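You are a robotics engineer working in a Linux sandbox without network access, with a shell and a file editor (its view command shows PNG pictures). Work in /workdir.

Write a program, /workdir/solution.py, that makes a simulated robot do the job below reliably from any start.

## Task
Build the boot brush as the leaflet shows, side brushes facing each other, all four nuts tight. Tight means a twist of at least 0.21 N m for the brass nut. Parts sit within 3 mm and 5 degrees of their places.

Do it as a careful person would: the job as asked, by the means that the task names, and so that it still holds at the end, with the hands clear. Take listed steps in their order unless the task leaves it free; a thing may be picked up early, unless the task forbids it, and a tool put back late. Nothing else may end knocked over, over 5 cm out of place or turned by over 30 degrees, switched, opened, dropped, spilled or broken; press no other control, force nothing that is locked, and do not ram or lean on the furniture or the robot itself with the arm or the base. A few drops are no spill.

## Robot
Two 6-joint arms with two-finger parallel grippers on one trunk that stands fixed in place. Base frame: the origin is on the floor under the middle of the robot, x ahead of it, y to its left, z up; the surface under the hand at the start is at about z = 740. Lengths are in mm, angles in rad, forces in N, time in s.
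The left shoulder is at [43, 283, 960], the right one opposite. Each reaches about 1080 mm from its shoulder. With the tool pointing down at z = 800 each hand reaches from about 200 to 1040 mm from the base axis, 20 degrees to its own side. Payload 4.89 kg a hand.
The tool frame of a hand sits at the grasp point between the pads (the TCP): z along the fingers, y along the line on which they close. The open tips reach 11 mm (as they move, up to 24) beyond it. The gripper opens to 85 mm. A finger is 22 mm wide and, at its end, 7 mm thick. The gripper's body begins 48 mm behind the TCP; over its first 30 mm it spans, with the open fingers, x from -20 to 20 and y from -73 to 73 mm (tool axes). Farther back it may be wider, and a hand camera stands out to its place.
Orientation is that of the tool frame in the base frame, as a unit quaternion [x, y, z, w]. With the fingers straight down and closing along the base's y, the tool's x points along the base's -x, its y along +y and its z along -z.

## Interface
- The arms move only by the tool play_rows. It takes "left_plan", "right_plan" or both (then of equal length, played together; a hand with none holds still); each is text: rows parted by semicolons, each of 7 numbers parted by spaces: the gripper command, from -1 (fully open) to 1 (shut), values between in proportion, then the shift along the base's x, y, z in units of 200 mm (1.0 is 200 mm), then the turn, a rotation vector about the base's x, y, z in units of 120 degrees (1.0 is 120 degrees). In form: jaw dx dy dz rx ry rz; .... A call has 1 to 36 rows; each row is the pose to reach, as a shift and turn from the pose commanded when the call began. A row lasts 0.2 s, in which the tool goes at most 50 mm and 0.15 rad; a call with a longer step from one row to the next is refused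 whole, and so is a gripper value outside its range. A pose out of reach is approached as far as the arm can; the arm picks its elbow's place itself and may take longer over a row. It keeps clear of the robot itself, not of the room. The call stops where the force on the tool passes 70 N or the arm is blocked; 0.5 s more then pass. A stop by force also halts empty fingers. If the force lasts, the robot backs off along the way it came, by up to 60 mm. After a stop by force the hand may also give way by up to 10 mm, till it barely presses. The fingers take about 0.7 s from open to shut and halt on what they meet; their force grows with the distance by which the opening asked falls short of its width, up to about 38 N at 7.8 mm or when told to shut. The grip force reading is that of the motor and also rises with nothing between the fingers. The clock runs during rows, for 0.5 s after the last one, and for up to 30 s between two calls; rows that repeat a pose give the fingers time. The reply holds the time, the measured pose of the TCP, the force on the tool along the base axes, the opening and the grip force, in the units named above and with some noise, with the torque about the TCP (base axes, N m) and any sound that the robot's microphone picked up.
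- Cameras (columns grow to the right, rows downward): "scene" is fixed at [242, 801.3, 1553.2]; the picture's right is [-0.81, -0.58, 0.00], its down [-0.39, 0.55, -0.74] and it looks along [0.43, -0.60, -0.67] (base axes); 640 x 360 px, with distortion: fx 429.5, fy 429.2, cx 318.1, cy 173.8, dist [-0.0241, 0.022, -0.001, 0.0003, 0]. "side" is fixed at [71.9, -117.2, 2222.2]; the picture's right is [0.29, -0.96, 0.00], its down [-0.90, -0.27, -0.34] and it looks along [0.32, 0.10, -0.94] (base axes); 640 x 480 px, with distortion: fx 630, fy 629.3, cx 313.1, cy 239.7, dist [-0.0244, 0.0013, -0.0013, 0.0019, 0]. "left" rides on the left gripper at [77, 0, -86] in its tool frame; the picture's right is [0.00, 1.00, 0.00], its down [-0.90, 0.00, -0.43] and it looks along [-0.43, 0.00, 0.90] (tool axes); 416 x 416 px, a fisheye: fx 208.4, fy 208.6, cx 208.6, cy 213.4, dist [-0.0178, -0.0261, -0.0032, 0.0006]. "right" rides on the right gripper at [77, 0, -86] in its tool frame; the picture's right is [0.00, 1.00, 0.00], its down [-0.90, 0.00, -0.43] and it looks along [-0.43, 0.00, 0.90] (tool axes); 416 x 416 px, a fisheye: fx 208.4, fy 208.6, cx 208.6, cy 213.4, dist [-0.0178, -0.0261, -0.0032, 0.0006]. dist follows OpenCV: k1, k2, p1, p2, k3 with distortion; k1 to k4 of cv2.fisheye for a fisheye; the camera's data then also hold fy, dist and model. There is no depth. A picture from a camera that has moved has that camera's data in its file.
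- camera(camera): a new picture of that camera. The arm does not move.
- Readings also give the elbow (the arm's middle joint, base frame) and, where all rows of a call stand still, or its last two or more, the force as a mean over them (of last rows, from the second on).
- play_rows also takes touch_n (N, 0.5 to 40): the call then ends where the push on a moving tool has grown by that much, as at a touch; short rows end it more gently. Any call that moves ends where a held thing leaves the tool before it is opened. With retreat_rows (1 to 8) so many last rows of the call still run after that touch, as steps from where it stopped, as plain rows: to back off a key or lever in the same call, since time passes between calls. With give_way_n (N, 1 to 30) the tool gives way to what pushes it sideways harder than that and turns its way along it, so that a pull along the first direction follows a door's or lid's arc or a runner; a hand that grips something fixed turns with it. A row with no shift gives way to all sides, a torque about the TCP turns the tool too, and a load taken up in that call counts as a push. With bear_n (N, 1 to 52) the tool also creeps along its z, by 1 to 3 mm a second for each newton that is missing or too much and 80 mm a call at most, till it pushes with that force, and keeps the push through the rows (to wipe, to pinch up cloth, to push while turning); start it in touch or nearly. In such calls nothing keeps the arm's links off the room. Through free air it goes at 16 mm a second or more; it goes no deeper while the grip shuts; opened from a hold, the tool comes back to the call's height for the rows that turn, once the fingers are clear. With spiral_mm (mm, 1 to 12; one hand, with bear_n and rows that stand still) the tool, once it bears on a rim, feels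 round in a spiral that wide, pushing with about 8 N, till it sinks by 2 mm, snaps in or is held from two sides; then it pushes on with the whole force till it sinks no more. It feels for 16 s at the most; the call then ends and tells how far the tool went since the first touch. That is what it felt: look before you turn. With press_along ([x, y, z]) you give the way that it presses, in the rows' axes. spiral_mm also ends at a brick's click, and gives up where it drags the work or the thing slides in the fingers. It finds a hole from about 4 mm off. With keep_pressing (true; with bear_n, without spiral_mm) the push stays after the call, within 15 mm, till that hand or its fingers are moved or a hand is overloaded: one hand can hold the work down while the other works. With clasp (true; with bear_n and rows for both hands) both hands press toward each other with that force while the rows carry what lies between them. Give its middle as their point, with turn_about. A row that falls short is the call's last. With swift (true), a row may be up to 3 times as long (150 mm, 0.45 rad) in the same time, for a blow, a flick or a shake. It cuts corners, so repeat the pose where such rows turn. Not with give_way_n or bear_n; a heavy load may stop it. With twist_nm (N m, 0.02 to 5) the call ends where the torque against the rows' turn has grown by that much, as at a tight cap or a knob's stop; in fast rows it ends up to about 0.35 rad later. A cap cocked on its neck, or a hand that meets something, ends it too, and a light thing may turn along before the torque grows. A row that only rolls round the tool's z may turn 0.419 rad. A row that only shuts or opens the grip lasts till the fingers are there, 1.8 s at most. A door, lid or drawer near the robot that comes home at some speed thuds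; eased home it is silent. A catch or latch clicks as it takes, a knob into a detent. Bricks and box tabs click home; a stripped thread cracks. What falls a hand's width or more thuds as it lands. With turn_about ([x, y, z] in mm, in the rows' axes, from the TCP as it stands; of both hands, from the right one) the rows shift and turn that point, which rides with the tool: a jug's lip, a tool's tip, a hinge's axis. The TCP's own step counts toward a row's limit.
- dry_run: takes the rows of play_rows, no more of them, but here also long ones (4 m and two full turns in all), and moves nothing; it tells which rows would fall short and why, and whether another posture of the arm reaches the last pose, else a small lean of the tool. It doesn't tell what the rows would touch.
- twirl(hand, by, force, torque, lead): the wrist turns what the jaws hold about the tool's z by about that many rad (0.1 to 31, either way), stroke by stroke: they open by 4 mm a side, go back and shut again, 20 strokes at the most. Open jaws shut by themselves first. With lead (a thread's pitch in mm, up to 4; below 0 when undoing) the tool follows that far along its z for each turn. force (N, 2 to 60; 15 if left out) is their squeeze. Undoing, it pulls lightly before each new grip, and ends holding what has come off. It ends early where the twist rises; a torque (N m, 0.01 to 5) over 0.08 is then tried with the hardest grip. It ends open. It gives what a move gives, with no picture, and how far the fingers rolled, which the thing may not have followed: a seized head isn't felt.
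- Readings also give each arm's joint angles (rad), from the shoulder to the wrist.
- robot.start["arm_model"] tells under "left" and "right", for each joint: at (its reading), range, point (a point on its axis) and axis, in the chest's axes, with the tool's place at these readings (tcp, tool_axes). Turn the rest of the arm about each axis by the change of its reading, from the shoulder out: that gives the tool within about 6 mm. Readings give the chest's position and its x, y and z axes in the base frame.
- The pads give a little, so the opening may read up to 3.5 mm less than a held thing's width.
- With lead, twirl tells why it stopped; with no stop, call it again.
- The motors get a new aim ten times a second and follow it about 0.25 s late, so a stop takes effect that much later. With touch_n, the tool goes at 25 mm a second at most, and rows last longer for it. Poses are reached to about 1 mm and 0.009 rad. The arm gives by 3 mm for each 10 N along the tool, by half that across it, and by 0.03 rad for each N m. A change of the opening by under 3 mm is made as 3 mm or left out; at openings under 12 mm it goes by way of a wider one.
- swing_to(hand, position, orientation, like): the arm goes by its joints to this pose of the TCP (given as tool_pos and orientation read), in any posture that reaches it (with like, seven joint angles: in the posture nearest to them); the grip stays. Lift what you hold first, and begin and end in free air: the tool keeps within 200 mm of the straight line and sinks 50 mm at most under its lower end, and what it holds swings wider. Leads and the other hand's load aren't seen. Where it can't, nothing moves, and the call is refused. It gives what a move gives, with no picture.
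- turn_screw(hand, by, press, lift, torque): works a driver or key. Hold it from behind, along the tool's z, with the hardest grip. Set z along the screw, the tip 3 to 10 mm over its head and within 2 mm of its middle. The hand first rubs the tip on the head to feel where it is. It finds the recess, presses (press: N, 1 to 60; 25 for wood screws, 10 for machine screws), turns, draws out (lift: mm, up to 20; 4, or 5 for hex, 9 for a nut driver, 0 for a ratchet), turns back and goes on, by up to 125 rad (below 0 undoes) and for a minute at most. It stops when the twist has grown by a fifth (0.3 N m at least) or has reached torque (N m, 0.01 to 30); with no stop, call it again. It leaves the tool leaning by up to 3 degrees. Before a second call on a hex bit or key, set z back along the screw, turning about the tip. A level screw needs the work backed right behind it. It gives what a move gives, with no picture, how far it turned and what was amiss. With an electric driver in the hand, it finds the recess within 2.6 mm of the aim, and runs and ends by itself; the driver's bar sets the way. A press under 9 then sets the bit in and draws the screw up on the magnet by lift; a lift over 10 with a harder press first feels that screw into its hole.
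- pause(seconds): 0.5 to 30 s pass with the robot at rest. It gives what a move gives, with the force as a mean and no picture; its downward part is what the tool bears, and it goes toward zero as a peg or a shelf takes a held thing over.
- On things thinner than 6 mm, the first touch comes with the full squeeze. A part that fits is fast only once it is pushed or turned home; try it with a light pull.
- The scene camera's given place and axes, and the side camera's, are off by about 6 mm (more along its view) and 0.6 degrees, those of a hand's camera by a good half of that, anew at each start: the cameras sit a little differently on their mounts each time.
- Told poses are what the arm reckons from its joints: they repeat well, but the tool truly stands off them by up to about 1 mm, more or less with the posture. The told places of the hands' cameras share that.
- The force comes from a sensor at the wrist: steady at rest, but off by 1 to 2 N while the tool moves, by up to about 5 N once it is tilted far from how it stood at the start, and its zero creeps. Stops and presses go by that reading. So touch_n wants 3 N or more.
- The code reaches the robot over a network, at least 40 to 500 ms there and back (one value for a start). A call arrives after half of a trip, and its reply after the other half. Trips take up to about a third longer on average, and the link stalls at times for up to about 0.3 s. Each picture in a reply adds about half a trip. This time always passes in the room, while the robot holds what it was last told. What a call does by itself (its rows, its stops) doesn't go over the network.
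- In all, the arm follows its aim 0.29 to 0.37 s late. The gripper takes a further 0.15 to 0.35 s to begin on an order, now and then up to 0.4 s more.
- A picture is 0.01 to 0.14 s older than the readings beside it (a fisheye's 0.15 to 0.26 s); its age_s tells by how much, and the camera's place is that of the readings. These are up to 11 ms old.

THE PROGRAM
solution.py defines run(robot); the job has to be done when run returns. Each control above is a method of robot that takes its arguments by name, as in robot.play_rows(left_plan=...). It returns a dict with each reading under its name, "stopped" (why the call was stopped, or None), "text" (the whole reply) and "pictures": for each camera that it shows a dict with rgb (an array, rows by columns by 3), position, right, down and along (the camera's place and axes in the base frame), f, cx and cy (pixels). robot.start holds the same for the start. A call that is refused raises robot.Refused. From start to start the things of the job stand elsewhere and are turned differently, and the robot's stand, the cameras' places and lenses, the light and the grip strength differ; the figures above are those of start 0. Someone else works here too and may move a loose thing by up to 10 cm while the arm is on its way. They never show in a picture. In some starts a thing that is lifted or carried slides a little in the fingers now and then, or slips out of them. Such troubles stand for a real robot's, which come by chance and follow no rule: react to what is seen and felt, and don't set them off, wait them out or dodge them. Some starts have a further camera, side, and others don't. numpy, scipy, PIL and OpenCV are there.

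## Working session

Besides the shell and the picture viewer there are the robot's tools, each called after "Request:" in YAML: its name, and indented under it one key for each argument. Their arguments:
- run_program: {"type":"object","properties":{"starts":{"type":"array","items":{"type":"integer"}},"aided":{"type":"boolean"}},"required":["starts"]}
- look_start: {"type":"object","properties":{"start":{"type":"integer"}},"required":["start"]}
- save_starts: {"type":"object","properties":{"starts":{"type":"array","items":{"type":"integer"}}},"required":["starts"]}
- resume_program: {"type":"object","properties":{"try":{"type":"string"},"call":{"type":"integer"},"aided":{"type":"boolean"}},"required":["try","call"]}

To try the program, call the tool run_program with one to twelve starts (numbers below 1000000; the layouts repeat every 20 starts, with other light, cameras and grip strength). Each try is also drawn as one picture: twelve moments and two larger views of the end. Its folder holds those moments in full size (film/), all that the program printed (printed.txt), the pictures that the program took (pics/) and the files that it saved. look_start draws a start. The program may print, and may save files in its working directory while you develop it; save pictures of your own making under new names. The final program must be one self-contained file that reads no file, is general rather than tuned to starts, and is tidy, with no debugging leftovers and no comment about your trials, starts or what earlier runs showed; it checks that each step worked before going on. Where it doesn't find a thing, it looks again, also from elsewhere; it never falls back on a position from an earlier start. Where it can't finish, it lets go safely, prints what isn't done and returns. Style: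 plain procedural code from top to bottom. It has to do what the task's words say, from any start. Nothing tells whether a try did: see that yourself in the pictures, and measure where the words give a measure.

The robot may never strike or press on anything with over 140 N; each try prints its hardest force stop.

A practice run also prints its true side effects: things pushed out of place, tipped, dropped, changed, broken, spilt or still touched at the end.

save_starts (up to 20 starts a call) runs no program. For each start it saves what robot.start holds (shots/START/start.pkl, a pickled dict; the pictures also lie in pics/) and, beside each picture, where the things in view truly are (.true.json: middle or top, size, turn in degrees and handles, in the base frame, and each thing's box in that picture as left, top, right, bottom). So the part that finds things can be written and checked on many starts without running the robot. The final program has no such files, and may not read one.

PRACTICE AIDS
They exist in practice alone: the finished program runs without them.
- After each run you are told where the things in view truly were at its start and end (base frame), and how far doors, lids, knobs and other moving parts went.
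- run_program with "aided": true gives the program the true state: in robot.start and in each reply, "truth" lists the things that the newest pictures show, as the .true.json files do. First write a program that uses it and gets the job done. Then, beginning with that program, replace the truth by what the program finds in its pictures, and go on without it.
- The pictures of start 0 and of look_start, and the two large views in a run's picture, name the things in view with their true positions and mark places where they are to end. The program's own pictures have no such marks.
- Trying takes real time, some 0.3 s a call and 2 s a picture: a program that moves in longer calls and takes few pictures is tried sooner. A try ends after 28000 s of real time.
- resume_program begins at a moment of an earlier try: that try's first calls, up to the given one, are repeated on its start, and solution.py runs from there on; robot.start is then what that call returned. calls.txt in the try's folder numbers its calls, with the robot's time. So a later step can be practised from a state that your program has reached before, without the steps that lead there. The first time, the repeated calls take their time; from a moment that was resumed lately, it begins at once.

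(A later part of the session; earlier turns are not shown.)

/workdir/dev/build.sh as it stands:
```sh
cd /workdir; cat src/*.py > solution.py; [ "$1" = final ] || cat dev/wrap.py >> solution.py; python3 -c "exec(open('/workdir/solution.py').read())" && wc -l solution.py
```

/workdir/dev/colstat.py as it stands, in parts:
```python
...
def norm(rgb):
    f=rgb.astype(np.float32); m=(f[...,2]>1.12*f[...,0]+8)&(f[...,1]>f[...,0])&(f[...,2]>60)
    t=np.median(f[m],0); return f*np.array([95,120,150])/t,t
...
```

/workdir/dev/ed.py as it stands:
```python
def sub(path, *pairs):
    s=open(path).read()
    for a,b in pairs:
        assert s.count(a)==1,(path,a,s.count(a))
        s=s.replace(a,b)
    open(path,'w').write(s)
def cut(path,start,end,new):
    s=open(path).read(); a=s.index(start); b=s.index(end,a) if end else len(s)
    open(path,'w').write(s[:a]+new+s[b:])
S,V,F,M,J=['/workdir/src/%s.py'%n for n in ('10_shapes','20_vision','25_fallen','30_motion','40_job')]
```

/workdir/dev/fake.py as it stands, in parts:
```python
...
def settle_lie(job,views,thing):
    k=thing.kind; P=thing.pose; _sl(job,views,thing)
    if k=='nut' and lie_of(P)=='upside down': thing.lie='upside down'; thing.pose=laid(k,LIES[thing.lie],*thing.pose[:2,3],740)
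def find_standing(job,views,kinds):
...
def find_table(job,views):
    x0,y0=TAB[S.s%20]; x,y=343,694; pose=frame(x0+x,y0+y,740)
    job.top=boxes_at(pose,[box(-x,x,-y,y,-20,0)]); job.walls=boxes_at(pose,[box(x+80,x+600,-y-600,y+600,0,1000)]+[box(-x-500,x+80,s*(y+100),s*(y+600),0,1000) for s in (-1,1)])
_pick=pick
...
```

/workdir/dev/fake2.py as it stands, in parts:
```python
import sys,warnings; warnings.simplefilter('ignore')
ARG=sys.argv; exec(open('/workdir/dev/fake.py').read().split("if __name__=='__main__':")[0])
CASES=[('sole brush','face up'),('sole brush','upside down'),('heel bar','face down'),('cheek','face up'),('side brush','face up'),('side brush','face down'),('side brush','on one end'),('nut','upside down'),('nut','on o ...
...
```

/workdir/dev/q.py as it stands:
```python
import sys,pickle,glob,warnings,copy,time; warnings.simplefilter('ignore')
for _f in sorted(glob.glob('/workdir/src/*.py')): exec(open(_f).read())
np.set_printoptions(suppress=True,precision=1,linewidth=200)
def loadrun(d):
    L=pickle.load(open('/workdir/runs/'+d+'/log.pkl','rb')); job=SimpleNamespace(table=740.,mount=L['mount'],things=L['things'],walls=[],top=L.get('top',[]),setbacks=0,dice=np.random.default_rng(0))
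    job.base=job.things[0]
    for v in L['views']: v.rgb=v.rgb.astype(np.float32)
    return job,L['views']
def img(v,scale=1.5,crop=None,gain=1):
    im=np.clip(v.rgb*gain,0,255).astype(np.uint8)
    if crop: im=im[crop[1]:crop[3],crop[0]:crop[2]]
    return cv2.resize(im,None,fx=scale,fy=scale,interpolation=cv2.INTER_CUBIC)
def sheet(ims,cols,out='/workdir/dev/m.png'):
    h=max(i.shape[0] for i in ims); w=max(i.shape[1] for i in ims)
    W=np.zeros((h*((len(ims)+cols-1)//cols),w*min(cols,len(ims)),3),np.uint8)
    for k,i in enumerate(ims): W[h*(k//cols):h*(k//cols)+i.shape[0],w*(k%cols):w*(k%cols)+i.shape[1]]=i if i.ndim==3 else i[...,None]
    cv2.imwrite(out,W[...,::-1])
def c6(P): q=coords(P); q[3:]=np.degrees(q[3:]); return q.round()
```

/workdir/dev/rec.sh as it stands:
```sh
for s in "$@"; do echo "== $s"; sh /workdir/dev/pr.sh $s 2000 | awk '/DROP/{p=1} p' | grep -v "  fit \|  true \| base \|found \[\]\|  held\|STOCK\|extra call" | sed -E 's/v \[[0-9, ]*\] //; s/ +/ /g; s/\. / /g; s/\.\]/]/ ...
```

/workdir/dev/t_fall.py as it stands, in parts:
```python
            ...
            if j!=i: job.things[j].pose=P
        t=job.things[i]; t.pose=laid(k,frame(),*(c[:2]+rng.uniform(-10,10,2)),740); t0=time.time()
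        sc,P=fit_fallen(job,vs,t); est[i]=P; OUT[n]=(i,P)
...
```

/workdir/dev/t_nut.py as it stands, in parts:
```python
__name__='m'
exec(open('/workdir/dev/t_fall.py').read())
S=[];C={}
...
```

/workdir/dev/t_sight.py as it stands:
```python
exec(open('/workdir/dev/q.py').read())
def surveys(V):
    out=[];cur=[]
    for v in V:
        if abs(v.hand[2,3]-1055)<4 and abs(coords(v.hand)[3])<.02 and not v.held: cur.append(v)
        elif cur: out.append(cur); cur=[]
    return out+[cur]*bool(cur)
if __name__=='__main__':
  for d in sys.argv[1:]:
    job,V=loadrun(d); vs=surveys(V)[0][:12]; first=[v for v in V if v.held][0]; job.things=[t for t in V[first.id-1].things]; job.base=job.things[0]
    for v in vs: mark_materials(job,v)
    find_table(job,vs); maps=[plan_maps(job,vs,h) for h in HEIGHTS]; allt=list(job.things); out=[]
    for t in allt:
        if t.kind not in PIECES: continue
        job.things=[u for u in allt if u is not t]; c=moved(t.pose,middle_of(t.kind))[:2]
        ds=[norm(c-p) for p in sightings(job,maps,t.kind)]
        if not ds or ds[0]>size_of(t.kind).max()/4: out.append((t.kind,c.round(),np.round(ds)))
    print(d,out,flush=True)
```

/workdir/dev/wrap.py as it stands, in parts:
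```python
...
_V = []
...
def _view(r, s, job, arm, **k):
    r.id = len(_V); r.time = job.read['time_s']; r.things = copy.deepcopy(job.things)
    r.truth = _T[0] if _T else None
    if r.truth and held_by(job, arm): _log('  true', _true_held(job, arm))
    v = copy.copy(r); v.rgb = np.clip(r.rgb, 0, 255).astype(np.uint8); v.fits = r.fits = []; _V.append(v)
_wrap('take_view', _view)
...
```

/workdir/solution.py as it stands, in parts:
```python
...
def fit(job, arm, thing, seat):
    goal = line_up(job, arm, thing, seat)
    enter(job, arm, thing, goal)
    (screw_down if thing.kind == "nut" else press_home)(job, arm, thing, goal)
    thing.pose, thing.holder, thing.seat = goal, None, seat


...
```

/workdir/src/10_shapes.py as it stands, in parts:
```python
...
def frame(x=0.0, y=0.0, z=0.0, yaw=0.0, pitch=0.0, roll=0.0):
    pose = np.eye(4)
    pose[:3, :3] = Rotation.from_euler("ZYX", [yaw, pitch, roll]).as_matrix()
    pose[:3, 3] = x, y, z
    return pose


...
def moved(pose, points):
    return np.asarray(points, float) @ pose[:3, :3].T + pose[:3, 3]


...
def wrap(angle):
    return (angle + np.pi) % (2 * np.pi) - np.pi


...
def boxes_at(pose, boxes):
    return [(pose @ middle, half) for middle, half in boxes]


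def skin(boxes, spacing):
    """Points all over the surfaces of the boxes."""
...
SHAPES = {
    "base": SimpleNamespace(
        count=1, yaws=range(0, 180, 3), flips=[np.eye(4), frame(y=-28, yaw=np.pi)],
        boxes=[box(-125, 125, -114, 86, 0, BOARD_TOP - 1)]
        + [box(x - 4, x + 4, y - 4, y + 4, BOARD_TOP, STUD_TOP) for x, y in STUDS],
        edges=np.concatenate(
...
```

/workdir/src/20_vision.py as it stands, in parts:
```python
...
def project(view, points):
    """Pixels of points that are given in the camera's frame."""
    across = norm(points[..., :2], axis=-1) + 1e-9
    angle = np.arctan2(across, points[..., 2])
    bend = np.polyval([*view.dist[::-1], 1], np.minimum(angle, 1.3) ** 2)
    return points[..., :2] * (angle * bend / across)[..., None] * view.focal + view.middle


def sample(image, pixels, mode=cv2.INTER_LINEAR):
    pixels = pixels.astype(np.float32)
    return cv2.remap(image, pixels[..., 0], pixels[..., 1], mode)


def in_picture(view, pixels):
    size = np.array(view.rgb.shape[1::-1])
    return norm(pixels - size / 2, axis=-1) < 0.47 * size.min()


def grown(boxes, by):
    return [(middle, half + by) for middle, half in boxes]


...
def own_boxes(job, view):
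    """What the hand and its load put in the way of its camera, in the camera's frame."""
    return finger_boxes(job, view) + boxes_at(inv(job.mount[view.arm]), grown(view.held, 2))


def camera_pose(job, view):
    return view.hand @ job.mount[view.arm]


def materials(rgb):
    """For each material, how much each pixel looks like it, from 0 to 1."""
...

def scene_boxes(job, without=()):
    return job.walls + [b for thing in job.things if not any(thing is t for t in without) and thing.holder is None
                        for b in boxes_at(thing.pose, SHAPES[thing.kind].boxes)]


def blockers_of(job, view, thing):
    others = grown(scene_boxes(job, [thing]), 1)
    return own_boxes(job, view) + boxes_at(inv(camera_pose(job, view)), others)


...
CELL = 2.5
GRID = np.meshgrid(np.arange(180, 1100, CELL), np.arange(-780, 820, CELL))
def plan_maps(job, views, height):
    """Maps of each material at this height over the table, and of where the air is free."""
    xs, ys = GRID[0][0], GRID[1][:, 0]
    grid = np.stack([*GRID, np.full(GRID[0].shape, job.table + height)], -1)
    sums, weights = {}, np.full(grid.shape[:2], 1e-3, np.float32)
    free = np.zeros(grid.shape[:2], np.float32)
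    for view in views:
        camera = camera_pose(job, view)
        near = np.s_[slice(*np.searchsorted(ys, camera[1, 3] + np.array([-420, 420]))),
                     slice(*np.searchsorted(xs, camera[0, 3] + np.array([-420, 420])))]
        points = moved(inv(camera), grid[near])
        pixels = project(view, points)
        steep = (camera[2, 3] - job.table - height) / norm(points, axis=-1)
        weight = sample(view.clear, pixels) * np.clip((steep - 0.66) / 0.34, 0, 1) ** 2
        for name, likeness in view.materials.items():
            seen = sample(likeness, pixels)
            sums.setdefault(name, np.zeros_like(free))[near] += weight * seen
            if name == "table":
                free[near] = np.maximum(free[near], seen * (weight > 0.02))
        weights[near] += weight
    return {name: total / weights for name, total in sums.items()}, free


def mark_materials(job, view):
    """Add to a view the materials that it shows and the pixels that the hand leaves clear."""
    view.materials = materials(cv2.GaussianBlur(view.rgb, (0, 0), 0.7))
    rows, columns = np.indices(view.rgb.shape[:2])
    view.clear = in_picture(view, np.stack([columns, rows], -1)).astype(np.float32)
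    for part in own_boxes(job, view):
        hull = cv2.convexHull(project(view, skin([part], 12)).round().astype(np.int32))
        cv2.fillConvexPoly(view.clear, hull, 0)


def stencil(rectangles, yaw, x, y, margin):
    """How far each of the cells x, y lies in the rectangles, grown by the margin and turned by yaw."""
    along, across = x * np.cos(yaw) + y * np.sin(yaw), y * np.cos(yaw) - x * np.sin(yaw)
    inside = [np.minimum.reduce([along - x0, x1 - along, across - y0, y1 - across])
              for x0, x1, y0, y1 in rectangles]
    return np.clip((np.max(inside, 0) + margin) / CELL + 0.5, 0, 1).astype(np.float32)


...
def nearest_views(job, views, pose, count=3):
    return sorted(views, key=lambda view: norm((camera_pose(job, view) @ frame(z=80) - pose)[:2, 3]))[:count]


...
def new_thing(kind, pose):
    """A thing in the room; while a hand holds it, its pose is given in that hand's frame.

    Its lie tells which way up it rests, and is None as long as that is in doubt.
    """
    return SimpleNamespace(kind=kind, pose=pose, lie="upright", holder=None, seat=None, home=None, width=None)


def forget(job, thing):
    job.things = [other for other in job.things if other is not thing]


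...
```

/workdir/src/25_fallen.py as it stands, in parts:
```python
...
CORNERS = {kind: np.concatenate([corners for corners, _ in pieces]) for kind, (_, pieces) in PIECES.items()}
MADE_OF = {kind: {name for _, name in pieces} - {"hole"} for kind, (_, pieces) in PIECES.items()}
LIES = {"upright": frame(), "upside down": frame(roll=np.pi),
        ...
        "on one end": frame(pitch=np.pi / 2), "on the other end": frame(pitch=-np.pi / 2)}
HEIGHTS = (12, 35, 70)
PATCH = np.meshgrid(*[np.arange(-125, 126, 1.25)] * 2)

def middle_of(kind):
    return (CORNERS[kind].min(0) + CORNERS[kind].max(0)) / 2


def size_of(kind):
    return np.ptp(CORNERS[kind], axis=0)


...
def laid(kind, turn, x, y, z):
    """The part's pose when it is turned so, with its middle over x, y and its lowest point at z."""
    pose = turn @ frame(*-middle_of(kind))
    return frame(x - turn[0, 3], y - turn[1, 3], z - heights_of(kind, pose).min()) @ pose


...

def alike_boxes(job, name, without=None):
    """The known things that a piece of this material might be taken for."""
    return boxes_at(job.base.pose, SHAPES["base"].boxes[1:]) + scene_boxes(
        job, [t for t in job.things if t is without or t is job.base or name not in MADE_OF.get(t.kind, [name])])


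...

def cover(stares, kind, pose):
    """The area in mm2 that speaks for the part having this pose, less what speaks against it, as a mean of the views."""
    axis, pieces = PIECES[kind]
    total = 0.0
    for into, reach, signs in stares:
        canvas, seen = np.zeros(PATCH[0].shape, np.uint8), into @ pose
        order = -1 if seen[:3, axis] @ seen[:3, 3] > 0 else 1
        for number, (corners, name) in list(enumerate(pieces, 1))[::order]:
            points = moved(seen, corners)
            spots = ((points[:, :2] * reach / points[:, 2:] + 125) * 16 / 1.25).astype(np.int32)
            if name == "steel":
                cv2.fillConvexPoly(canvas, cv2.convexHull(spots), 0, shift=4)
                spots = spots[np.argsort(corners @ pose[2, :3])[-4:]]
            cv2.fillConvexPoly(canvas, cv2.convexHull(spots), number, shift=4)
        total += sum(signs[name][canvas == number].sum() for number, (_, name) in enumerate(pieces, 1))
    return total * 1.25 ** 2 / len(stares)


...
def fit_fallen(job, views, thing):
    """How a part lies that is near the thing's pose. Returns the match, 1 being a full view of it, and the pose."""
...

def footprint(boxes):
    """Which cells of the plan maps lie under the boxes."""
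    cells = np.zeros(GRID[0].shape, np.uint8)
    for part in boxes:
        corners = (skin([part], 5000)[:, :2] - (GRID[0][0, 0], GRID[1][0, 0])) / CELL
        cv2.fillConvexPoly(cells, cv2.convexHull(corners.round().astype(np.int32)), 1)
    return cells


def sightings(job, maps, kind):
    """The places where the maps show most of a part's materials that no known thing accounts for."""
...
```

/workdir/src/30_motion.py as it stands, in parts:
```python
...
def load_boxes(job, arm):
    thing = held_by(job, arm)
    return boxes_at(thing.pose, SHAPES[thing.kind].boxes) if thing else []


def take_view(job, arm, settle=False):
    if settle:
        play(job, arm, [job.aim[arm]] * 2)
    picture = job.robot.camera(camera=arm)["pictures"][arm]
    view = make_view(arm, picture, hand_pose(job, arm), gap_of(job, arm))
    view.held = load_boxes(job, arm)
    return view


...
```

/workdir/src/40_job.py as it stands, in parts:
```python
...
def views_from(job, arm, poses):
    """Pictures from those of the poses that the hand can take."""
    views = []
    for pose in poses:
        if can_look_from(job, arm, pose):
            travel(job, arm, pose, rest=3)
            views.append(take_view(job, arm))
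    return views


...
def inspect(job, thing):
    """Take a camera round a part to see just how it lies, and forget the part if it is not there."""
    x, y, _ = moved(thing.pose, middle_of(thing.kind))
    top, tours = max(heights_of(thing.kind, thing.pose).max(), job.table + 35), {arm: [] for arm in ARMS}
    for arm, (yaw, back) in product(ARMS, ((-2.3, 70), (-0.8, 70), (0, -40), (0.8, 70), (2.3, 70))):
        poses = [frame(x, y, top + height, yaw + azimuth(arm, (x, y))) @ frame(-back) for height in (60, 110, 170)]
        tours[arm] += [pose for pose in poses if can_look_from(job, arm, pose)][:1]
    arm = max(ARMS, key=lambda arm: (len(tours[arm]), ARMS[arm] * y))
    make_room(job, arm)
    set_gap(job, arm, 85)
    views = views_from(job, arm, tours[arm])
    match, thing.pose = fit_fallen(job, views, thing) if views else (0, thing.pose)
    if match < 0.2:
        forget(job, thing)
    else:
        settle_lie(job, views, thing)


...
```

```bash
cd /workdir; python3 - <<'EOF'
exec(open('dev/ed.py').read())
cut(V,"def scene_boxes(","def blockers_of(",'''def boxes_of(things):
    return [part for thing in things if thing.holder is None for part in boxes_at(thing.pose, SHAPES[thing.kind].boxes)]


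def others_than(job, *things):
    return [other for other in job.things if not any(other is thing for thing in things)]


def scene_boxes(job, without=()):
    return job.walls + boxes_of(others_than(job, *without))


''')
sub(V,("    job.things = [other for other in job.things if other is not thing]","    job.things = others_than(job, thing)"))
cut(V,"def mark_materials(","def stencil(",'''def silhouette(view, boxes):
    """The pixels that boxes given in the camera's frame cover."""
    covered = np.zeros(view.rgb.shape[:2], np.uint8)
    for part in boxes:
        cv2.fillConvexPoly(covered, cv2.convexHull(project(view, skin([part], 20)).round().astype(np.int32)), 1)
    return covered > 0


def mark_materials(job, view):
    """Add to a view the materials that it shows and the pixels that the hand leaves clear."""
    view.materials = materials(cv2.GaussianBlur(view.rgb, (0, 0), 0.6))
    rows, columns = np.indices(view.rgb.shape[:2])
    clear = in_picture(view, np.stack([columns, rows], -1)) & ~silhouette(view, own_boxes(job, view))
    view.clear = clear.astype(np.float32)


''')
cut(F,"MADE_OF =","LIES =",'''WOODS = {"beech", "board", "bristle"}
TAKEN_FOR = {"sole brush": WOODS, "cheek": WOODS, "side brush": {"board", "bristle", "black"}, "nut": {"brass"},
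             "heel bar": {"steel"}, "top rail": {"steel"}, "leaflet": WOODS | {"steel", "black", "brass"}}
''')
cut(F,"def alike_boxes(","def cover(",'''def evidence(job, view, thing):
    """For each material of a part, how far each pixel speaks for or against the part showing there."""
    def covered(boxes, by):
        return silhouette(view, boxes_at(inv(camera_pose(job, view)), grown(boxes, by)))

    like, others, (board, *studs) = view.materials, others_than(job, thing, job.base), boxes_of([job.base])
    open_view = (view.clear > 0) & covered(job.top, -4) & ~covered(studs, 2)
    taken, on_board = covered(boxes_of(others), 1.5), covered([board], -2)
    on_table = ~taken & ~covered([board], 2.5)
    signs = {}
    for name in {name for _, name in PIECES[thing.kind][1]}:
        alike = covered(boxes_of(other for other in others if name in TAKEN_FOR[other.kind]), 3)
        signs[name] = open_view * (3 * like[name] if name == "hole" else np.select(
            [taken, on_board, on_table],
            [~alike * like[name] ** 2 / 2, like[name] - like["board"], (1 - like["table"]) * (0.4 + 0.6 * like[name]) - like["table"]]))
    return signs


def stare(job, view, thing):
    """The evidence of a view, redrawn as if the camera were aimed at the thing: that camera, its range, the evidence."""
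    into, aim = inv(camera_pose(job, view)), np.eye(4)
    sight = moved(into @ thing.pose, middle_of(thing.kind))
    aim[:3, :3] = Rotation.align_vectors([sight], [(0, 0, 1)])[0].as_matrix()
    pixels = project(view, moved(aim, np.dstack([*PATCH, np.full(PATCH[0].shape, norm(sight))])))
    return inv(aim) @ into, norm(sight), {name: sample(sign, pixels) for name, sign in evidence(job, view, thing).items()}


''')
cut(F,"def footprint(",None,'''def sightings(job, views, kind):
    """The places where the views show most of a part's materials that no known thing accounts for."""
    marked, found, size = [], [], size_of(kind)
    for view in views:
        signs = [sign for name, sign in evidence(job, view, new_thing(kind, None)).items() if name != "hole"]
        marked.append(SimpleNamespace(**{**vars(view), "materials": {
            "table": view.materials["table"], "part": np.max(signs, 0).clip(0) ** 2}}))
    maps = [plan_maps(job, marked, height) for height in (6, 18, 33, 50, 75)]
    score = np.max([cv2.GaussianBlur(shares["part"] * (1 - free), (0, 0), np.median(size) / 3 / CELL)
                    for shares, free in maps], 0)
    while len(found) < 3 and score.max() > 0.02:
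        at = np.unravel_index(score.argmax(), score.shape)
        found.append((GRID[0][at], GRID[1][at]))
        score *= np.hypot(GRID[0] - GRID[0][at], GRID[1] - GRID[1][at]) > max(50, 0.7 * size.max())
    return found


def find_fallen(job, views):
    """Add the missing parts that the views show in any lie, the plainest first."""
    while True:
        things = [new_thing(kind, laid(kind, frame(), x, y, job.table))
                  for kind in PIECES if missing(job, kind) for x, y in sightings(job, views, kind)]
        fits = [(*fit_fallen(job, nearest_views(job, views, thing.pose, 4), thing), thing) for thing in things]
        match, pose, thing = max(fits, key=lambda fit: fit[0], default=(0, None, None))
        if match < 0.15:
            return
        thing.pose, thing.lie = pose, None
        job.things.append(thing)
''')
sub(F,("HEIGHTS = (12, 35, 70)\n",""))
sub(M,("    view.held = load_boxes(job, arm)\n","    view.held = load_boxes(job, arm)\n"))
sub(J,('''    for view in views:
        mark_materials(job, view)
    return views
''','''    return views
'''),("            views.append(take_view(job, arm))\n","            views.append(take_view(job, arm))\n            mark_materials(job, views[-1])\n"))
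sub('dev/t_sight.py',(" maps=[plan_maps(job,vs,h) for h in HEIGHTS];",""),("sightings(job,maps,","sightings(job,vs,"),
("        if not ds or ds[0]>size_of(t.kind).max()/4: out.append((t.kind,c.round(),np.round(ds)))","""        if not ds or ds[0]>size_of(t.kind).max()/3: out.append((t.kind,c.round(),np.round(ds)))
        ms=[]
        for p in sightings(job,vs,t.kind):
            u=new_thing(t.kind,laid(t.kind,frame(),*p,740)); m,P=fit_fallen(job,nearest_views(job,vs,u.pose,4),u); ms.append((m,norm(moved(P,middle_of(t.kind))[:2]-c)))
        good=max([m for m,e in ms if e<12]+[0]); bad=max([m for m,e in ms if e>=12]+[0]); out.append('%s %.2f/%.2f'%(t.kind[:4],good,bad))"""))
sub('dev/wrap.py',("v.fits = r.fits = []; _V.append(v)","v.fits = r.fits = []; _V.append(v)"))
EOF
export OMP_NUM_THREADS=1; (python3 dev/t_sight.py 019_start22 019_start23 019_start24 > dev/o1.txt 2>&1 & python3 dev/t_sight.py 019_start25 016_start10 016_start18 > dev/o2.txt 2>&1; wait); cat dev/o1.txt dev/o2.txt | sed 's/array//g' | tr -d "'"
```

```text
019_start22 [heel 0.79/0.11, nut 1.29/0.20, top  3.29/0.21, nut 1.27/0.20, side 0.91/0.00, side 0.87/0.00, sole 1.05/0.08, top  3.35/0.21, chee 0.91/0.00, sole 1.30/0.08, nut 1.19/0.20, sole 1.24/0.08, chee 1.15/0.00, nut 1.06/0.20]
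019_start23 [nut 1.14/0.09, side 0.88/0.00, sole 1.39/0.00, side 0.86/0.00, sole 0.84/0.00, nut 0.79/0.09, sole 0.95/0.00, top  3.70/0.09, nut 1.30/0.09, chee 1.34/0.00, nut 0.96/0.09, top  4.09/0.09, chee 0.97/0.00, heel 0.86/0.06]
019_start24 [top  3.53/0.25, heel 1.04/0.14, sole 1.22/0.00, sole 1.28/0.00, nut 1.14/0.15, side 0.85/0.00, top  3.47/0.25, nut 1.30/0.15, side 0.72/0.00, sole 1.28/0.00, nut 1.28/0.15, nut 1.31/0.15, chee 1.12/0.00, chee 0.84/0.00]
019_start25 [nut 1.26/0.15, nut 1.34/0.15, sole 1.34/0.00, side 0.96/0.00, top  3.83/0.11, heel 0.84/0.06, sole 1.17/0.00, nut 1.29/0.15, top  3.72/0.11, sole 1.34/0.02, side 0.74/0.00, chee 1.08/0.00, nut 1.16/0.15, chee 1.17/0.00]
016_start10 [top  2.61/0.21, nut 1.06/0.19, chee 0.98/0.00, nut 1.19/0.19, top  3.93/0.21, sole 1.22/0.07, side 0.88/0.00, heel 1.04/0.12, side 0.86/0.00, nut 1.27/0.19, sole 0.91/0.07, nut 1.06/0.19, sole 1.26/0.07, chee 0.91/0.00]
016_start18 [top  3.77/0.22, nut 0.90/0.13, chee 1.15/0.00, nut 1.28/0.13, sole 1.17/0.05, side 0.62/0.00, side 0.91/0.00, nut 0.96/0.13, sole 1.20/0.05, sole 1.30/0.05, nut 0.88/0.13, chee 1.02/0.00, top  3.84/0.22, heel 0.79/0.12]
```

```bash
cd /workdir; sed -i 's/    if match < 0.2:/    if match < 0.22:/' src/40_job.py; python3 - <<'EOF'
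exec(open('dev/ed.py').read())
sub('dev/t_fall.py',("        t=job.things[i];","        [mark_materials(job,v) for v in vs]\n        t=job.things[i];"))
sub('dev/fake.py',("x+80,x+600","x+25,x+600"),("-x-500,x+80","-x-500,x+25"))
EOF
export OMP_NUM_THREADS=1; (python3 dev/t_fall.py 0,4,5 > dev/o1.txt 2>&1 &  python3 dev/t_fall.py 7,9 > dev/o2.txt 2>&1; wait); cat dev/o1.txt dev/o2.txt | grep -v -i "warn\|st=\|^  *z" | sed -E 's/ brush| bar//; s/upside down/UD/; s/on (one|the other) //; s/err //; s/tilt //; s/ +/ /g; s/ [0-9]+s$//; s/sc //' | awk '{ if ($2!="cheek" && $2!="heel") sub(/flips.*/,""); printf "%s | ", $0; if (NR%3==0) print ""}'; echo; (timeout 500 python3 dev/fake.py - 0 1 2 3 4 5 6 7 8 9 > dev/o1.txt 2>&1 &  timeout 500 python3 dev/fake.py - 10 11 12 13 14 15 16 17 18 19 > dev/o2.txt 2>&1; wait); cat dev/o1.txt dev/o2.txt | cut -c1-200
```

```text
0 nut [-0.1 0.1 0. ] 180 180 z0.0 UD 1.19  | 1 heel [-0.3 1.1 0. ] 90 90 z0.0 face down 2.01 flips 0.996 0.996 1.000 | 2 cheek [-1. -0.4 0.5] 180 180 z0.0 UD 1.20 flips 0.944 0.954 0.976 | 
3 sole [-0.3 -0.5 0. ] 180 180 z0.0 UD 1.28  | 4 side [ 0.6 0.3 -0.1] 90 90 z0.6 face up 0.99  | 5 nut [-38.7 -25.9 24. ] 0 0 z24.0 upright 0.06  | 
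6 cheek [ 0.1 -0.6 0. ] 90 90 z0.0 face down 1.88 flips 0.981 0.993 0.979 | 7 side [-0.7 -0.3 0.1] 90 90 z0.0 end 0.82  | 8 top rail [0.2 0.3 0. ] 0 0 z0.0 upright 3.36  | 
9 nut [0.1 0.4 0. ] 0 0 z0.0 upright 0.00  | 10 heel [0.1 0.5 0. ] 90 90 z0.0 face up 2.06 flips 0.994 0.994 1.000 | 11 cheek [ 0.4 -0.1 0. ] 90 90 z0.0 face up 1.68 flips 0.991 0.983 0.992 | 
12 sole [0.3 0.4 0. ] 0 0 z0.0 upright 1.36  | 13 side [ 2.2 1.8 -0.5] 67 112 z0.0 face up 0.96  | 14 nut [0.7 0. 0. ] 180 180 z0.0 UD 1.18  | 
15 cheek [-0.2 0.2 0. ] 90 90 z0.0 end 0.91 flips 0.986 0.985 0.987 | 16 sole [0.8 0.7 1.4] 94 97 z0.0 face down 1.41  | 17 side [-0.5 -0.3 0. ] 90 90 z0.0 face down 1.15  | 
18 top rail [0.7 0.7 0. ] 180 0 z0.0 upright 3.33  | 19 nut [0.7 0.2 0. ] 180 180 z0.0 UD 1.18  | 20 heel [-0.5 -0.3 0. ] 90 90 z0.0 face up 2.08 flips 0.994 0.994 1.000 | 
21 cheek [-0.5 0.4 0.5] 0 0 z0.0 upright 0.99 flips 0.964 0.965 0.910 | 22 sole [-0.7 1.6 0. ] 0 0 z0.0 upright 0.00  | 23 side [ 0.9 -0.7 0. ] 90 90 z0.0 face up 0.92  | 
24 nut [-0.9 0.1 0. ] 180 0 z0.0 upright 1.17  | 25 cheek [0.1 0.4 1.9] 90 89 z7.8 face up 1.53 flips 0.984 0.967 0.982 | 26 sole [0.2 0.7 0.7] 94 97 z0.0 face up 1.23  | 
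27 side [ 0.4 0. -1.1] 96 96 z0.0 face up 0.98  | 28 top rail [-0.1 -0.3 0. ] 0 0 z0.0 upright 3.35  | 29 heel [ 0.6 -0.1 0. ] 90 90 z0.0 face down 1.58 flips 0.988 0.988 1.000 | 
30 cheek [-0.1 -0.3 0.7] 90 90 z2.6 face down 1.63 flips 0.985 0.997 0.986 | 31 sole [ 1.3 -0.4 0. ] 0 0 z0.0 upright 1.29  | 32 side [-0.9 0.5 0.5] 180 0 z0.0 upright 0.88  | 
33 nut [ 0.2 -0.6 0. ] 180 180 z0.0 UD 1.13  | 34 cheek [0.5 0.2 0. ] 90 90 z0.0 face down 1.58 flips 0.987 0.991 0.984 | 35 sole [ 0.4 -0.4 0. ] 0 0 z0.0 upright 1.19  | 
36 side [ 0.2 -0.4 0. ] 90 90 z0.0 face up 0.98  | 37 top rail [-0.4 0.2 0. ] 180 0 z0.0 upright 3.31  | 38 nut [ 0.2 -0.2 0. ] 0 0 z0.0 upright 0.00  | 
39 heel [0.4 0.3 0. ] 90 90 z0.0 face up 1.84 flips 0.994 0.994 1.000 | 40 cheek [-0.5 0.3 0.3] 79 81 z3.0 face down 1.71 flips 0.980 0.998 0.996 | 41 sole [ 0.2 -1.3 0. ] 0 0 z0.0 upright 1.35  | 
42 side [0.8 0.4 0.5] 0 0 z0.0 upright 0.00  | 43 nut [0.6 0.7 0. ] 0 0 z0.0 upright 0.74  | 44 cheek [0.2 1. 0.5] 0 0 z0.0 upright 0.93 flips 0.966 0.957 0.918 | 
45 sole [ 13.5 -51.4 0. ] 94 90 z0.0 face up 1.29  | 46 side [-0. -0.5 0.1] 90 90 z0.0 end 0.40  | 47 top rail [-0.5 0. 0. ] 0 0 z0.0 upright 2.96  | 

0 None lllllrlrrllrlr rows 2572 8s [] []
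1 None llllrlrrrlrrrr rows 2506 7s [] []
2 None rllllrlrrlllrr rows 2509 7s [] []
3 None rllllrlrlrlrll rows 2674 8s [] []
4 None llllrllrrlrrrr rows 2449 8s [] []
5 None lllllrrllllrrr rows 2485 8s [] []
6 None lllllrrlrlrlrl rows 2579 8s [] []
7 None rlllrrrrlrrrrr rows 2507 8s [] []
8 None lllllrrllrlrrl rows 2601 8s [] []
9 None lllllrrrlrrrrl rows 2490 9s [] []
10 None rrllrlrrrlrlrr rows 2609 8s [] []
11 None llllrlrrrllrrr rows 2452 8s [] []
12 None llllrlrrrlrrrl rows 2420 7s [] []
13 None rlllrlrrrlrrrr rows 2540 7s ['side brush room 6', 'nut room 5'] []
14 None lllllrrllrrlrrl rows 2721 10s ['SET top rail [ 755. -350.]'] []
15 None lllllrlrrrlrllr rows 2693 25s ['SET cheek [505. 275.]'] []
16 None lllllrrrlrlllr rows 2492 8s [] []
17 None llrlrlrrlrlrrlr rows 2769 17s ['SET side brush [591.1 192. ]', 'nut room 4'] []
18 None lllllrrllrlrlr rows 2565 9s ['sole brush room 5', 'heel bar room 5'] []
19 None llllrlrlllllrrr rows 2668 16s ['heel bar room 3', 'SET side brush [505. 259.]'] []
```

```bash
cd /workdir && ls && ls dev src && wc -l src/* && cat dev/build.sh
```

```text
dev
pics
runs
shots
solution.py
src
start0
dev:
at.py
ba1.py
ba_base.py
build.sh
cam.py
collect.py
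colstat.py
e_head.py
ed.py
fake.py
fake2.py
fell.pkl
h_drop.py
h_dry.py
h_rec.py
lib0.py
m.png
m0.png
m2.png
m4.png
m7.png
meas.py
meas2.py
meas3.py
mont.py
o1.txt
o2.txt
pr.sh
pv.py
q.py
rec.sh
slips.py
su.sh
sv.py
t_b2.py
t_block.py
t_det.py
t_fall.py
t_find.py
t_find2.py
t_fit.py
t_fit2.py
t_leaf.py
t_leaf2.py
t_match.py
t_nut.py
t_out.py
t_pinch.py
t_sight.py
truth.py
v1_solution.py
vl.py
vv.py
wrap.py
x1.py
x2.py
x3.py
x4.py

src:
10_shapes.py
20_vision.py
25_fallen.py
30_motion.py
40_job.py
  225 src/10_shapes.py
  382 src/20_vision.py
  207 src/25_fallen.py
  269 src/30_motion.py
  516 src/40_job.py
 1599 total
cd /workdir; cat src/*.py > solution.py; [ "$1" = final ] || cat dev/wrap.py >> solution.py; python3 -c "exec(open('/workdir/solution.py').read())" && wc -l solution.py
```

```bash
cd /workdir && cat src/10_shapes.py
```

```text
"""Build the boot brush: sole brushes, heel bar, cheeks, side brushes, top rails, nuts.

Poses are 4 x 4 matrices in mm. A part's frame sits under its middle, x along its
length and z up. A hand's frame sits at the TCP, z up the wrist, y along the closing
line and x away from the camera, so that a hand pointing down has only a heading.
"""
from functools import lru_cache
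from itertools import product
from types import SimpleNamespace

import cv2
import numpy as np
from numpy.linalg import inv, norm
from scipy.ndimage import gaussian_filter1d
from scipy.spatial.transform import Rotation

ARMS = {"left": 1, "right": -1}
TABLE_COLOUR = np.array([95.0, 120.0, 150.0])
RED, WARM, WHITE, UNBLUE = range(4)


# ---------------------------------------------------------------- geometry

def frame(x=0.0, y=0.0, z=0.0, yaw=0.0, pitch=0.0, roll=0.0):
    pose = np.eye(4)
    pose[:3, :3] = Rotation.from_euler("ZYX", [yaw, pitch, roll]).as_matrix()
    pose[:3, 3] = x, y, z
    return pose


def coords(pose):
    """The arguments of frame() that give this pose."""
    return np.r_[pose[:3, 3], Rotation.from_matrix(pose[:3, :3]).as_euler("ZYX")]


def moved(pose, points):
    return np.asarray(points, float) @ pose[:3, :3].T + pose[:3, 3]


def raised(pose, height):
    return frame(z=height) @ pose


def wrap(angle):
    return (angle + np.pi) % (2 * np.pi) - np.pi


def unit(vectors):
    return vectors / (norm(vectors, axis=-1, keepdims=True) + 1e-12)


def box(x0, x1, y0, y1, z0, z1):
    """A box as the pose of its middle and its half sizes."""
    return (frame((x0 + x1) / 2, (y0 + y1) / 2, (z0 + z1) / 2),
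            np.abs([x1 - x0, y1 - y0, z1 - z0]) / 2)


def boxes_at(pose, boxes):
    return [(pose @ middle, half) for middle, half in boxes]


def skin(boxes, spacing):
    """Points all over the surfaces of the boxes."""
    points = []
    for middle, half in boxes:
        axes = [np.linspace(-h, h, int(np.ceil(2 * h / spacing)) + 1) for h in half]
        grid = np.stack(np.meshgrid(*axes), -1).reshape(-1, 3)
        points.append(moved(middle, grid[(np.abs(grid) > half - 1e-6).any(1)]))
    return np.concatenate(points)


def distance(points, boxes):
    """The least distance from the points to the boxes, below zero inside them."""
    least = np.inf
    for middle, half in boxes:
        out = np.abs((points - middle[:3, 3]) @ middle[:3, :3]) - half
        least = min(least, (norm(np.maximum(out, 0), axis=1) + np.minimum(out.max(1), 0)).min())
    return least


def hidden(points, boxes):
    """Which of the points one of the boxes hides from the origin."""
    blocked = np.zeros(len(points), bool)
    for middle, half in boxes:
        eye = -middle[:3, 3] @ middle[:3, :3]
        ray = points @ middle[:3, :3] + 1e-9
        a, b = (-half - eye) / ray, (half - eye) / ray
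        enter, leave = np.minimum(a, b).max(1), np.maximum(a, b).min(1)
        blocked |= (enter < leave) & (enter < 1) & (leave > 0)
    return blocked


# ---------------------------------------------------------------- shapes
# An edge sample is a row: its point, the normals of the two faces that meet there, the
# shade that falls off outward, 1 if it also shows where both faces are in view, and the
# radius to which it is rounded.

def line(start, end, face, side, shade, sharp=0, rounding=0.0, spacing=3.0):
    start, end = np.array(start, float), np.array(end, float)
    length, trim = norm(end - start), 1.3 + rounding
    count = max(2, int(length / spacing))
    along = np.linspace(trim, length - trim, count)[:, None] / length
    return np.c_[start + (end - start) * along, np.tile([*face, *side, shade, sharp, rounding], (count, 1))]


def outline(corners, z, shade, **options):
    """The edge of a top face whose corners run counter-clockwise."""
    rows = []
    for a, b in zip(corners, corners[1:] + corners[:1]):
        side = unit(np.array([b[1] - a[1], a[0] - b[0], 0.0]))
        rows.append(line((*a, z), (*b, z), (0, 0, 1), side, shade, **options))
    return np.concatenate(rows)


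def rectangle(x0, x1, y0, y1):
    return [(x0, y0), (x1, y0), (x1, y1), (x0, y1)]


def circle(x, y, z, radius, shade, count, sharp=1, rounding=0.0):
    """The rim of a round top, or of a hole if the radius is below zero."""
    angle = np.arange(count) * 2 * np.pi / count
    out = np.c_[np.cos(angle), np.sin(angle), np.zeros(count)]
    return np.c_[(x, y, z) + radius * out, np.tile([0, 0, 1], (count, 1)), out,
                 np.tile([shade, sharp, rounding], (count, 1))]


def skirt(corners, low, high, **options):
    """The lower and the upright edges of a wooden block, which show against the table."""
    rows = []
    for a, b, c in zip(corners, corners[1:] + corners[:1], corners[2:] + corners[:2]):
        face, side = (unit(np.array([q[1] - p[1], p[0] - q[0], 0.0])) for p, q in ((a, b), (b, c)))
        rows += [line((*a, low), (*b, low), face, (0, 0, -1), UNBLUE, **options),
                 line((*b, low), (*b, high), face, side, UNBLUE, **options)]
    return np.concatenate(rows)


BOARD_TOP, STUD_TOP = 24.0, 154.0
BOARD = rectangle(-125.4, 125.4, -114.4, 86.4)
STUDS = [(x, y) for x in (-100, 100) for y in (-55, 55)]
PEGS = [(x, y) for x in (-35, 35) for y in (-52, 0, 52)]
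PINS = [(x, -97) for x in (-45, 45)]
CHEEK_TOP = [(-70, -16), (70, -16), (70, 16), (30, 16), (30, 12), (36.5, 12), (36.5, -1),
             (-36.5, -1), (-36.5, 12), (-30, 12), (-30, 16), (-70, 16)]

# boxes: the solid shape. edges: what is matched in pictures. faces: what shows from
# above, as a material, a rectangle and a height. count: how many the kit holds.
SHAPES = {
    "base": SimpleNamespace(
        count=1, yaws=range(0, 180, 3), flips=[np.eye(4), frame(y=-28, yaw=np.pi)],
        boxes=[box(-125, 125, -114, 86, 0, BOARD_TOP - 1)]
        + [box(x - 4, x + 4, y - 4, y + 4, BOARD_TOP, STUD_TOP) for x, y in STUDS],
        edges=np.concatenate(
            [outline(BOARD, 22.2, UNBLUE, rounding=1.6, spacing=5), skirt(BOARD, 2.3, 22, rounding=5, spacing=5)]
            + [circle(x, y, 34.3, 3.4, RED, 12) for x, y in PEGS]
            + [circle(x, y, 38.6, 2.6, WHITE, 10) for x, y in PINS]
            + [circle(x, y, 154.8, 3.35, WHITE, 24, 0, 1.9) for x, y in STUDS]),
        faces=[("board", (-125, 125, -114, 86), BOARD_TOP)]),
    "sole brush": SimpleNamespace(
        count=3, yaws=range(0, 180, 5), flips=[np.eye(4)],
        boxes=[box(-55, 55, -18, 18, 0, 14), box(-50, 50, -16.5, 16.5, 14, 40)],
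        edges=np.r_[outline(rectangle(-55, 55, -18, 18), 14, UNBLUE, spacing=1.5),
                    skirt(rectangle(-55, 55, -18, 18), 0, 14, spacing=1.5)],
        faces=[("bristle", (-53, 53, -16, 16), 39)]),
    "heel bar": SimpleNamespace(
        count=1, yaws=range(0, 180, 4), flips=[np.eye(4)],
        boxes=[box(-60, 60, -8, 8, 0, 33)],
        edges=outline(rectangle(-59.4, 59.4, -7.5, 7.5), 33.2, WHITE, sharp=1, spacing=1.5),
        faces=[("steel", (-60, 60, -8, 8), 33)]),
    "cheek": SimpleNamespace(
        count=2, yaws=range(0, 360, 5), flips=[np.eye(4), frame(yaw=np.pi)],
        boxes=[box(-70, 70, -16, -1, 0, 105), box(-70, 70, -16, 16, 0, 45),
               box(-70, -36.5, -16, 16, 0, 105), box(36.5, 70, -16, 16, 0, 105),
               box(-70, -30, 12, 16, 0, 105), box(30, 70, 12, 16, 0, 105)],
        edges=np.concatenate([outline(CHEEK_TOP, 105, RED, sharp=1), skirt(rectangle(-70, 70, -16, 16), 0, 105)]
                             + [circle(x, 0, 105, -4.7, RED, 20) for x in (-55, 55)]),
        faces=[("beech", (-70, 70, -16, -1), 105), ("beech", (-70, -34, -1, 16), 105),
               ("beech", (34, 70, -1, 16), 105)]),
    "side brush": SimpleNamespace(
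        count=2, yaws=range(0, 360, 6), flips=[np.eye(4)],
        boxes=[box(-36, 36, -6, 6, 0, 59), box(-25, 25, 6, 38, 4, 55)],
        edges=np.r_[outline(rectangle(-36, 36, -6, 6), 59, WARM, rounding=1, spacing=2),
                    skirt(rectangle(-36, 36, -6, 6), 0, 59, rounding=1, spacing=2)],
        faces=[("board", (-36, 36, -6, 6), 59), ("black", (-25, 25, 6, 38), 55)]),
    "top rail": SimpleNamespace(
        count=2, yaws=range(0, 180, 4), flips=[np.eye(4)],
        boxes=[box(-70, 70, -16, 16, 0, 8)],
        edges=np.concatenate([outline(rectangle(-70, 70, -16, 16), 8, WHITE, sharp=1)]
                             + [circle(x, 0, 8, -4.8, WHITE, 20) for x in (-55, 55)]),
        faces=[("steel", (-70, 70, -16, 16), 8)]),
    "nut": SimpleNamespace(
        count=4, yaws=[0], flips=[np.eye(4)],
        boxes=[box(-14, 14, -5, 5, 0, 14), box(-5, 5, -14, 14, 0, 14), box(-10, 10, -10, 10, 0, 14)],
        edges=np.r_[circle(0, 0, 14, 14.2, WARM, 32), circle(0, 0, 14, -4.5, RED, 24)],
        faces=[("brass", (-13, 13, -13, 13), 14)]),
    "leaflet": SimpleNamespace(
        count=1, yaws=range(-30, 31, 2), flips=[np.eye(4)],
        boxes=[(frame(70, 0, 132, pitch=-1.082) @ frame(z=-10), np.array([150.0, 212.0, 11.0])),
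               box(105, 195, -212, 212, 0, 190)],
        edges=np.concatenate(
            [line((0, -210, 1), (0, 210, 1), (-0.883, 0, 0.469), (-0.469, 0, -0.883), RED, 1, spacing=10)]
            + [line((0, s * 210, 1), (70, s * 210, 132), (-0.883, 0, 0.469), (0, s, 0), RED, 1, spacing=10)
               for s in (-1, 1)]),
        faces=[("paper", (0, 30, -210, 210), 28), ("table", (-18, -2, -210, 210), 0),
               ("table", (0, 50, 212, 230), 0), ("table", (0, 50, -230, -212), 0)]),
}


def tip_reach(gap):
    """How far the finger tips reach beyond the TCP at this opening."""
    return np.sqrt(57.5 ** 2 - (gap / 2 - 5.7) ** 2) - 33.0


def hand_boxes(gap):
    """The fingers, their links and the gripper's body, in the hand's frame."""
    tip, y = -tip_reach(gap), gap / 2
    boxes = [box(-22, 22, -45, 45, 46, 110)]
    for s in (-1, 1):
        boxes += [box(-11, 11, s * y, s * (y + 7.5), tip, tip + 38),
                  box(-8, 8, s * y, s * (y + 14), tip + 8, tip + 38),
                  box(-20, 20, s * (y + 1), s * (y + 32), tip + 35, tip + 60),
                  box(-20, 20, s * min(y + 1, 14), s * max(y + 32, 66), tip + 52, 85)]
    return boxes


WRIST_BOXES = [box(-93, -62, -16, 16, 74, 115), box(-62, -40, -8, 8, 90, 140), box(-45, 45, -45, 45, 100, 290)]
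```

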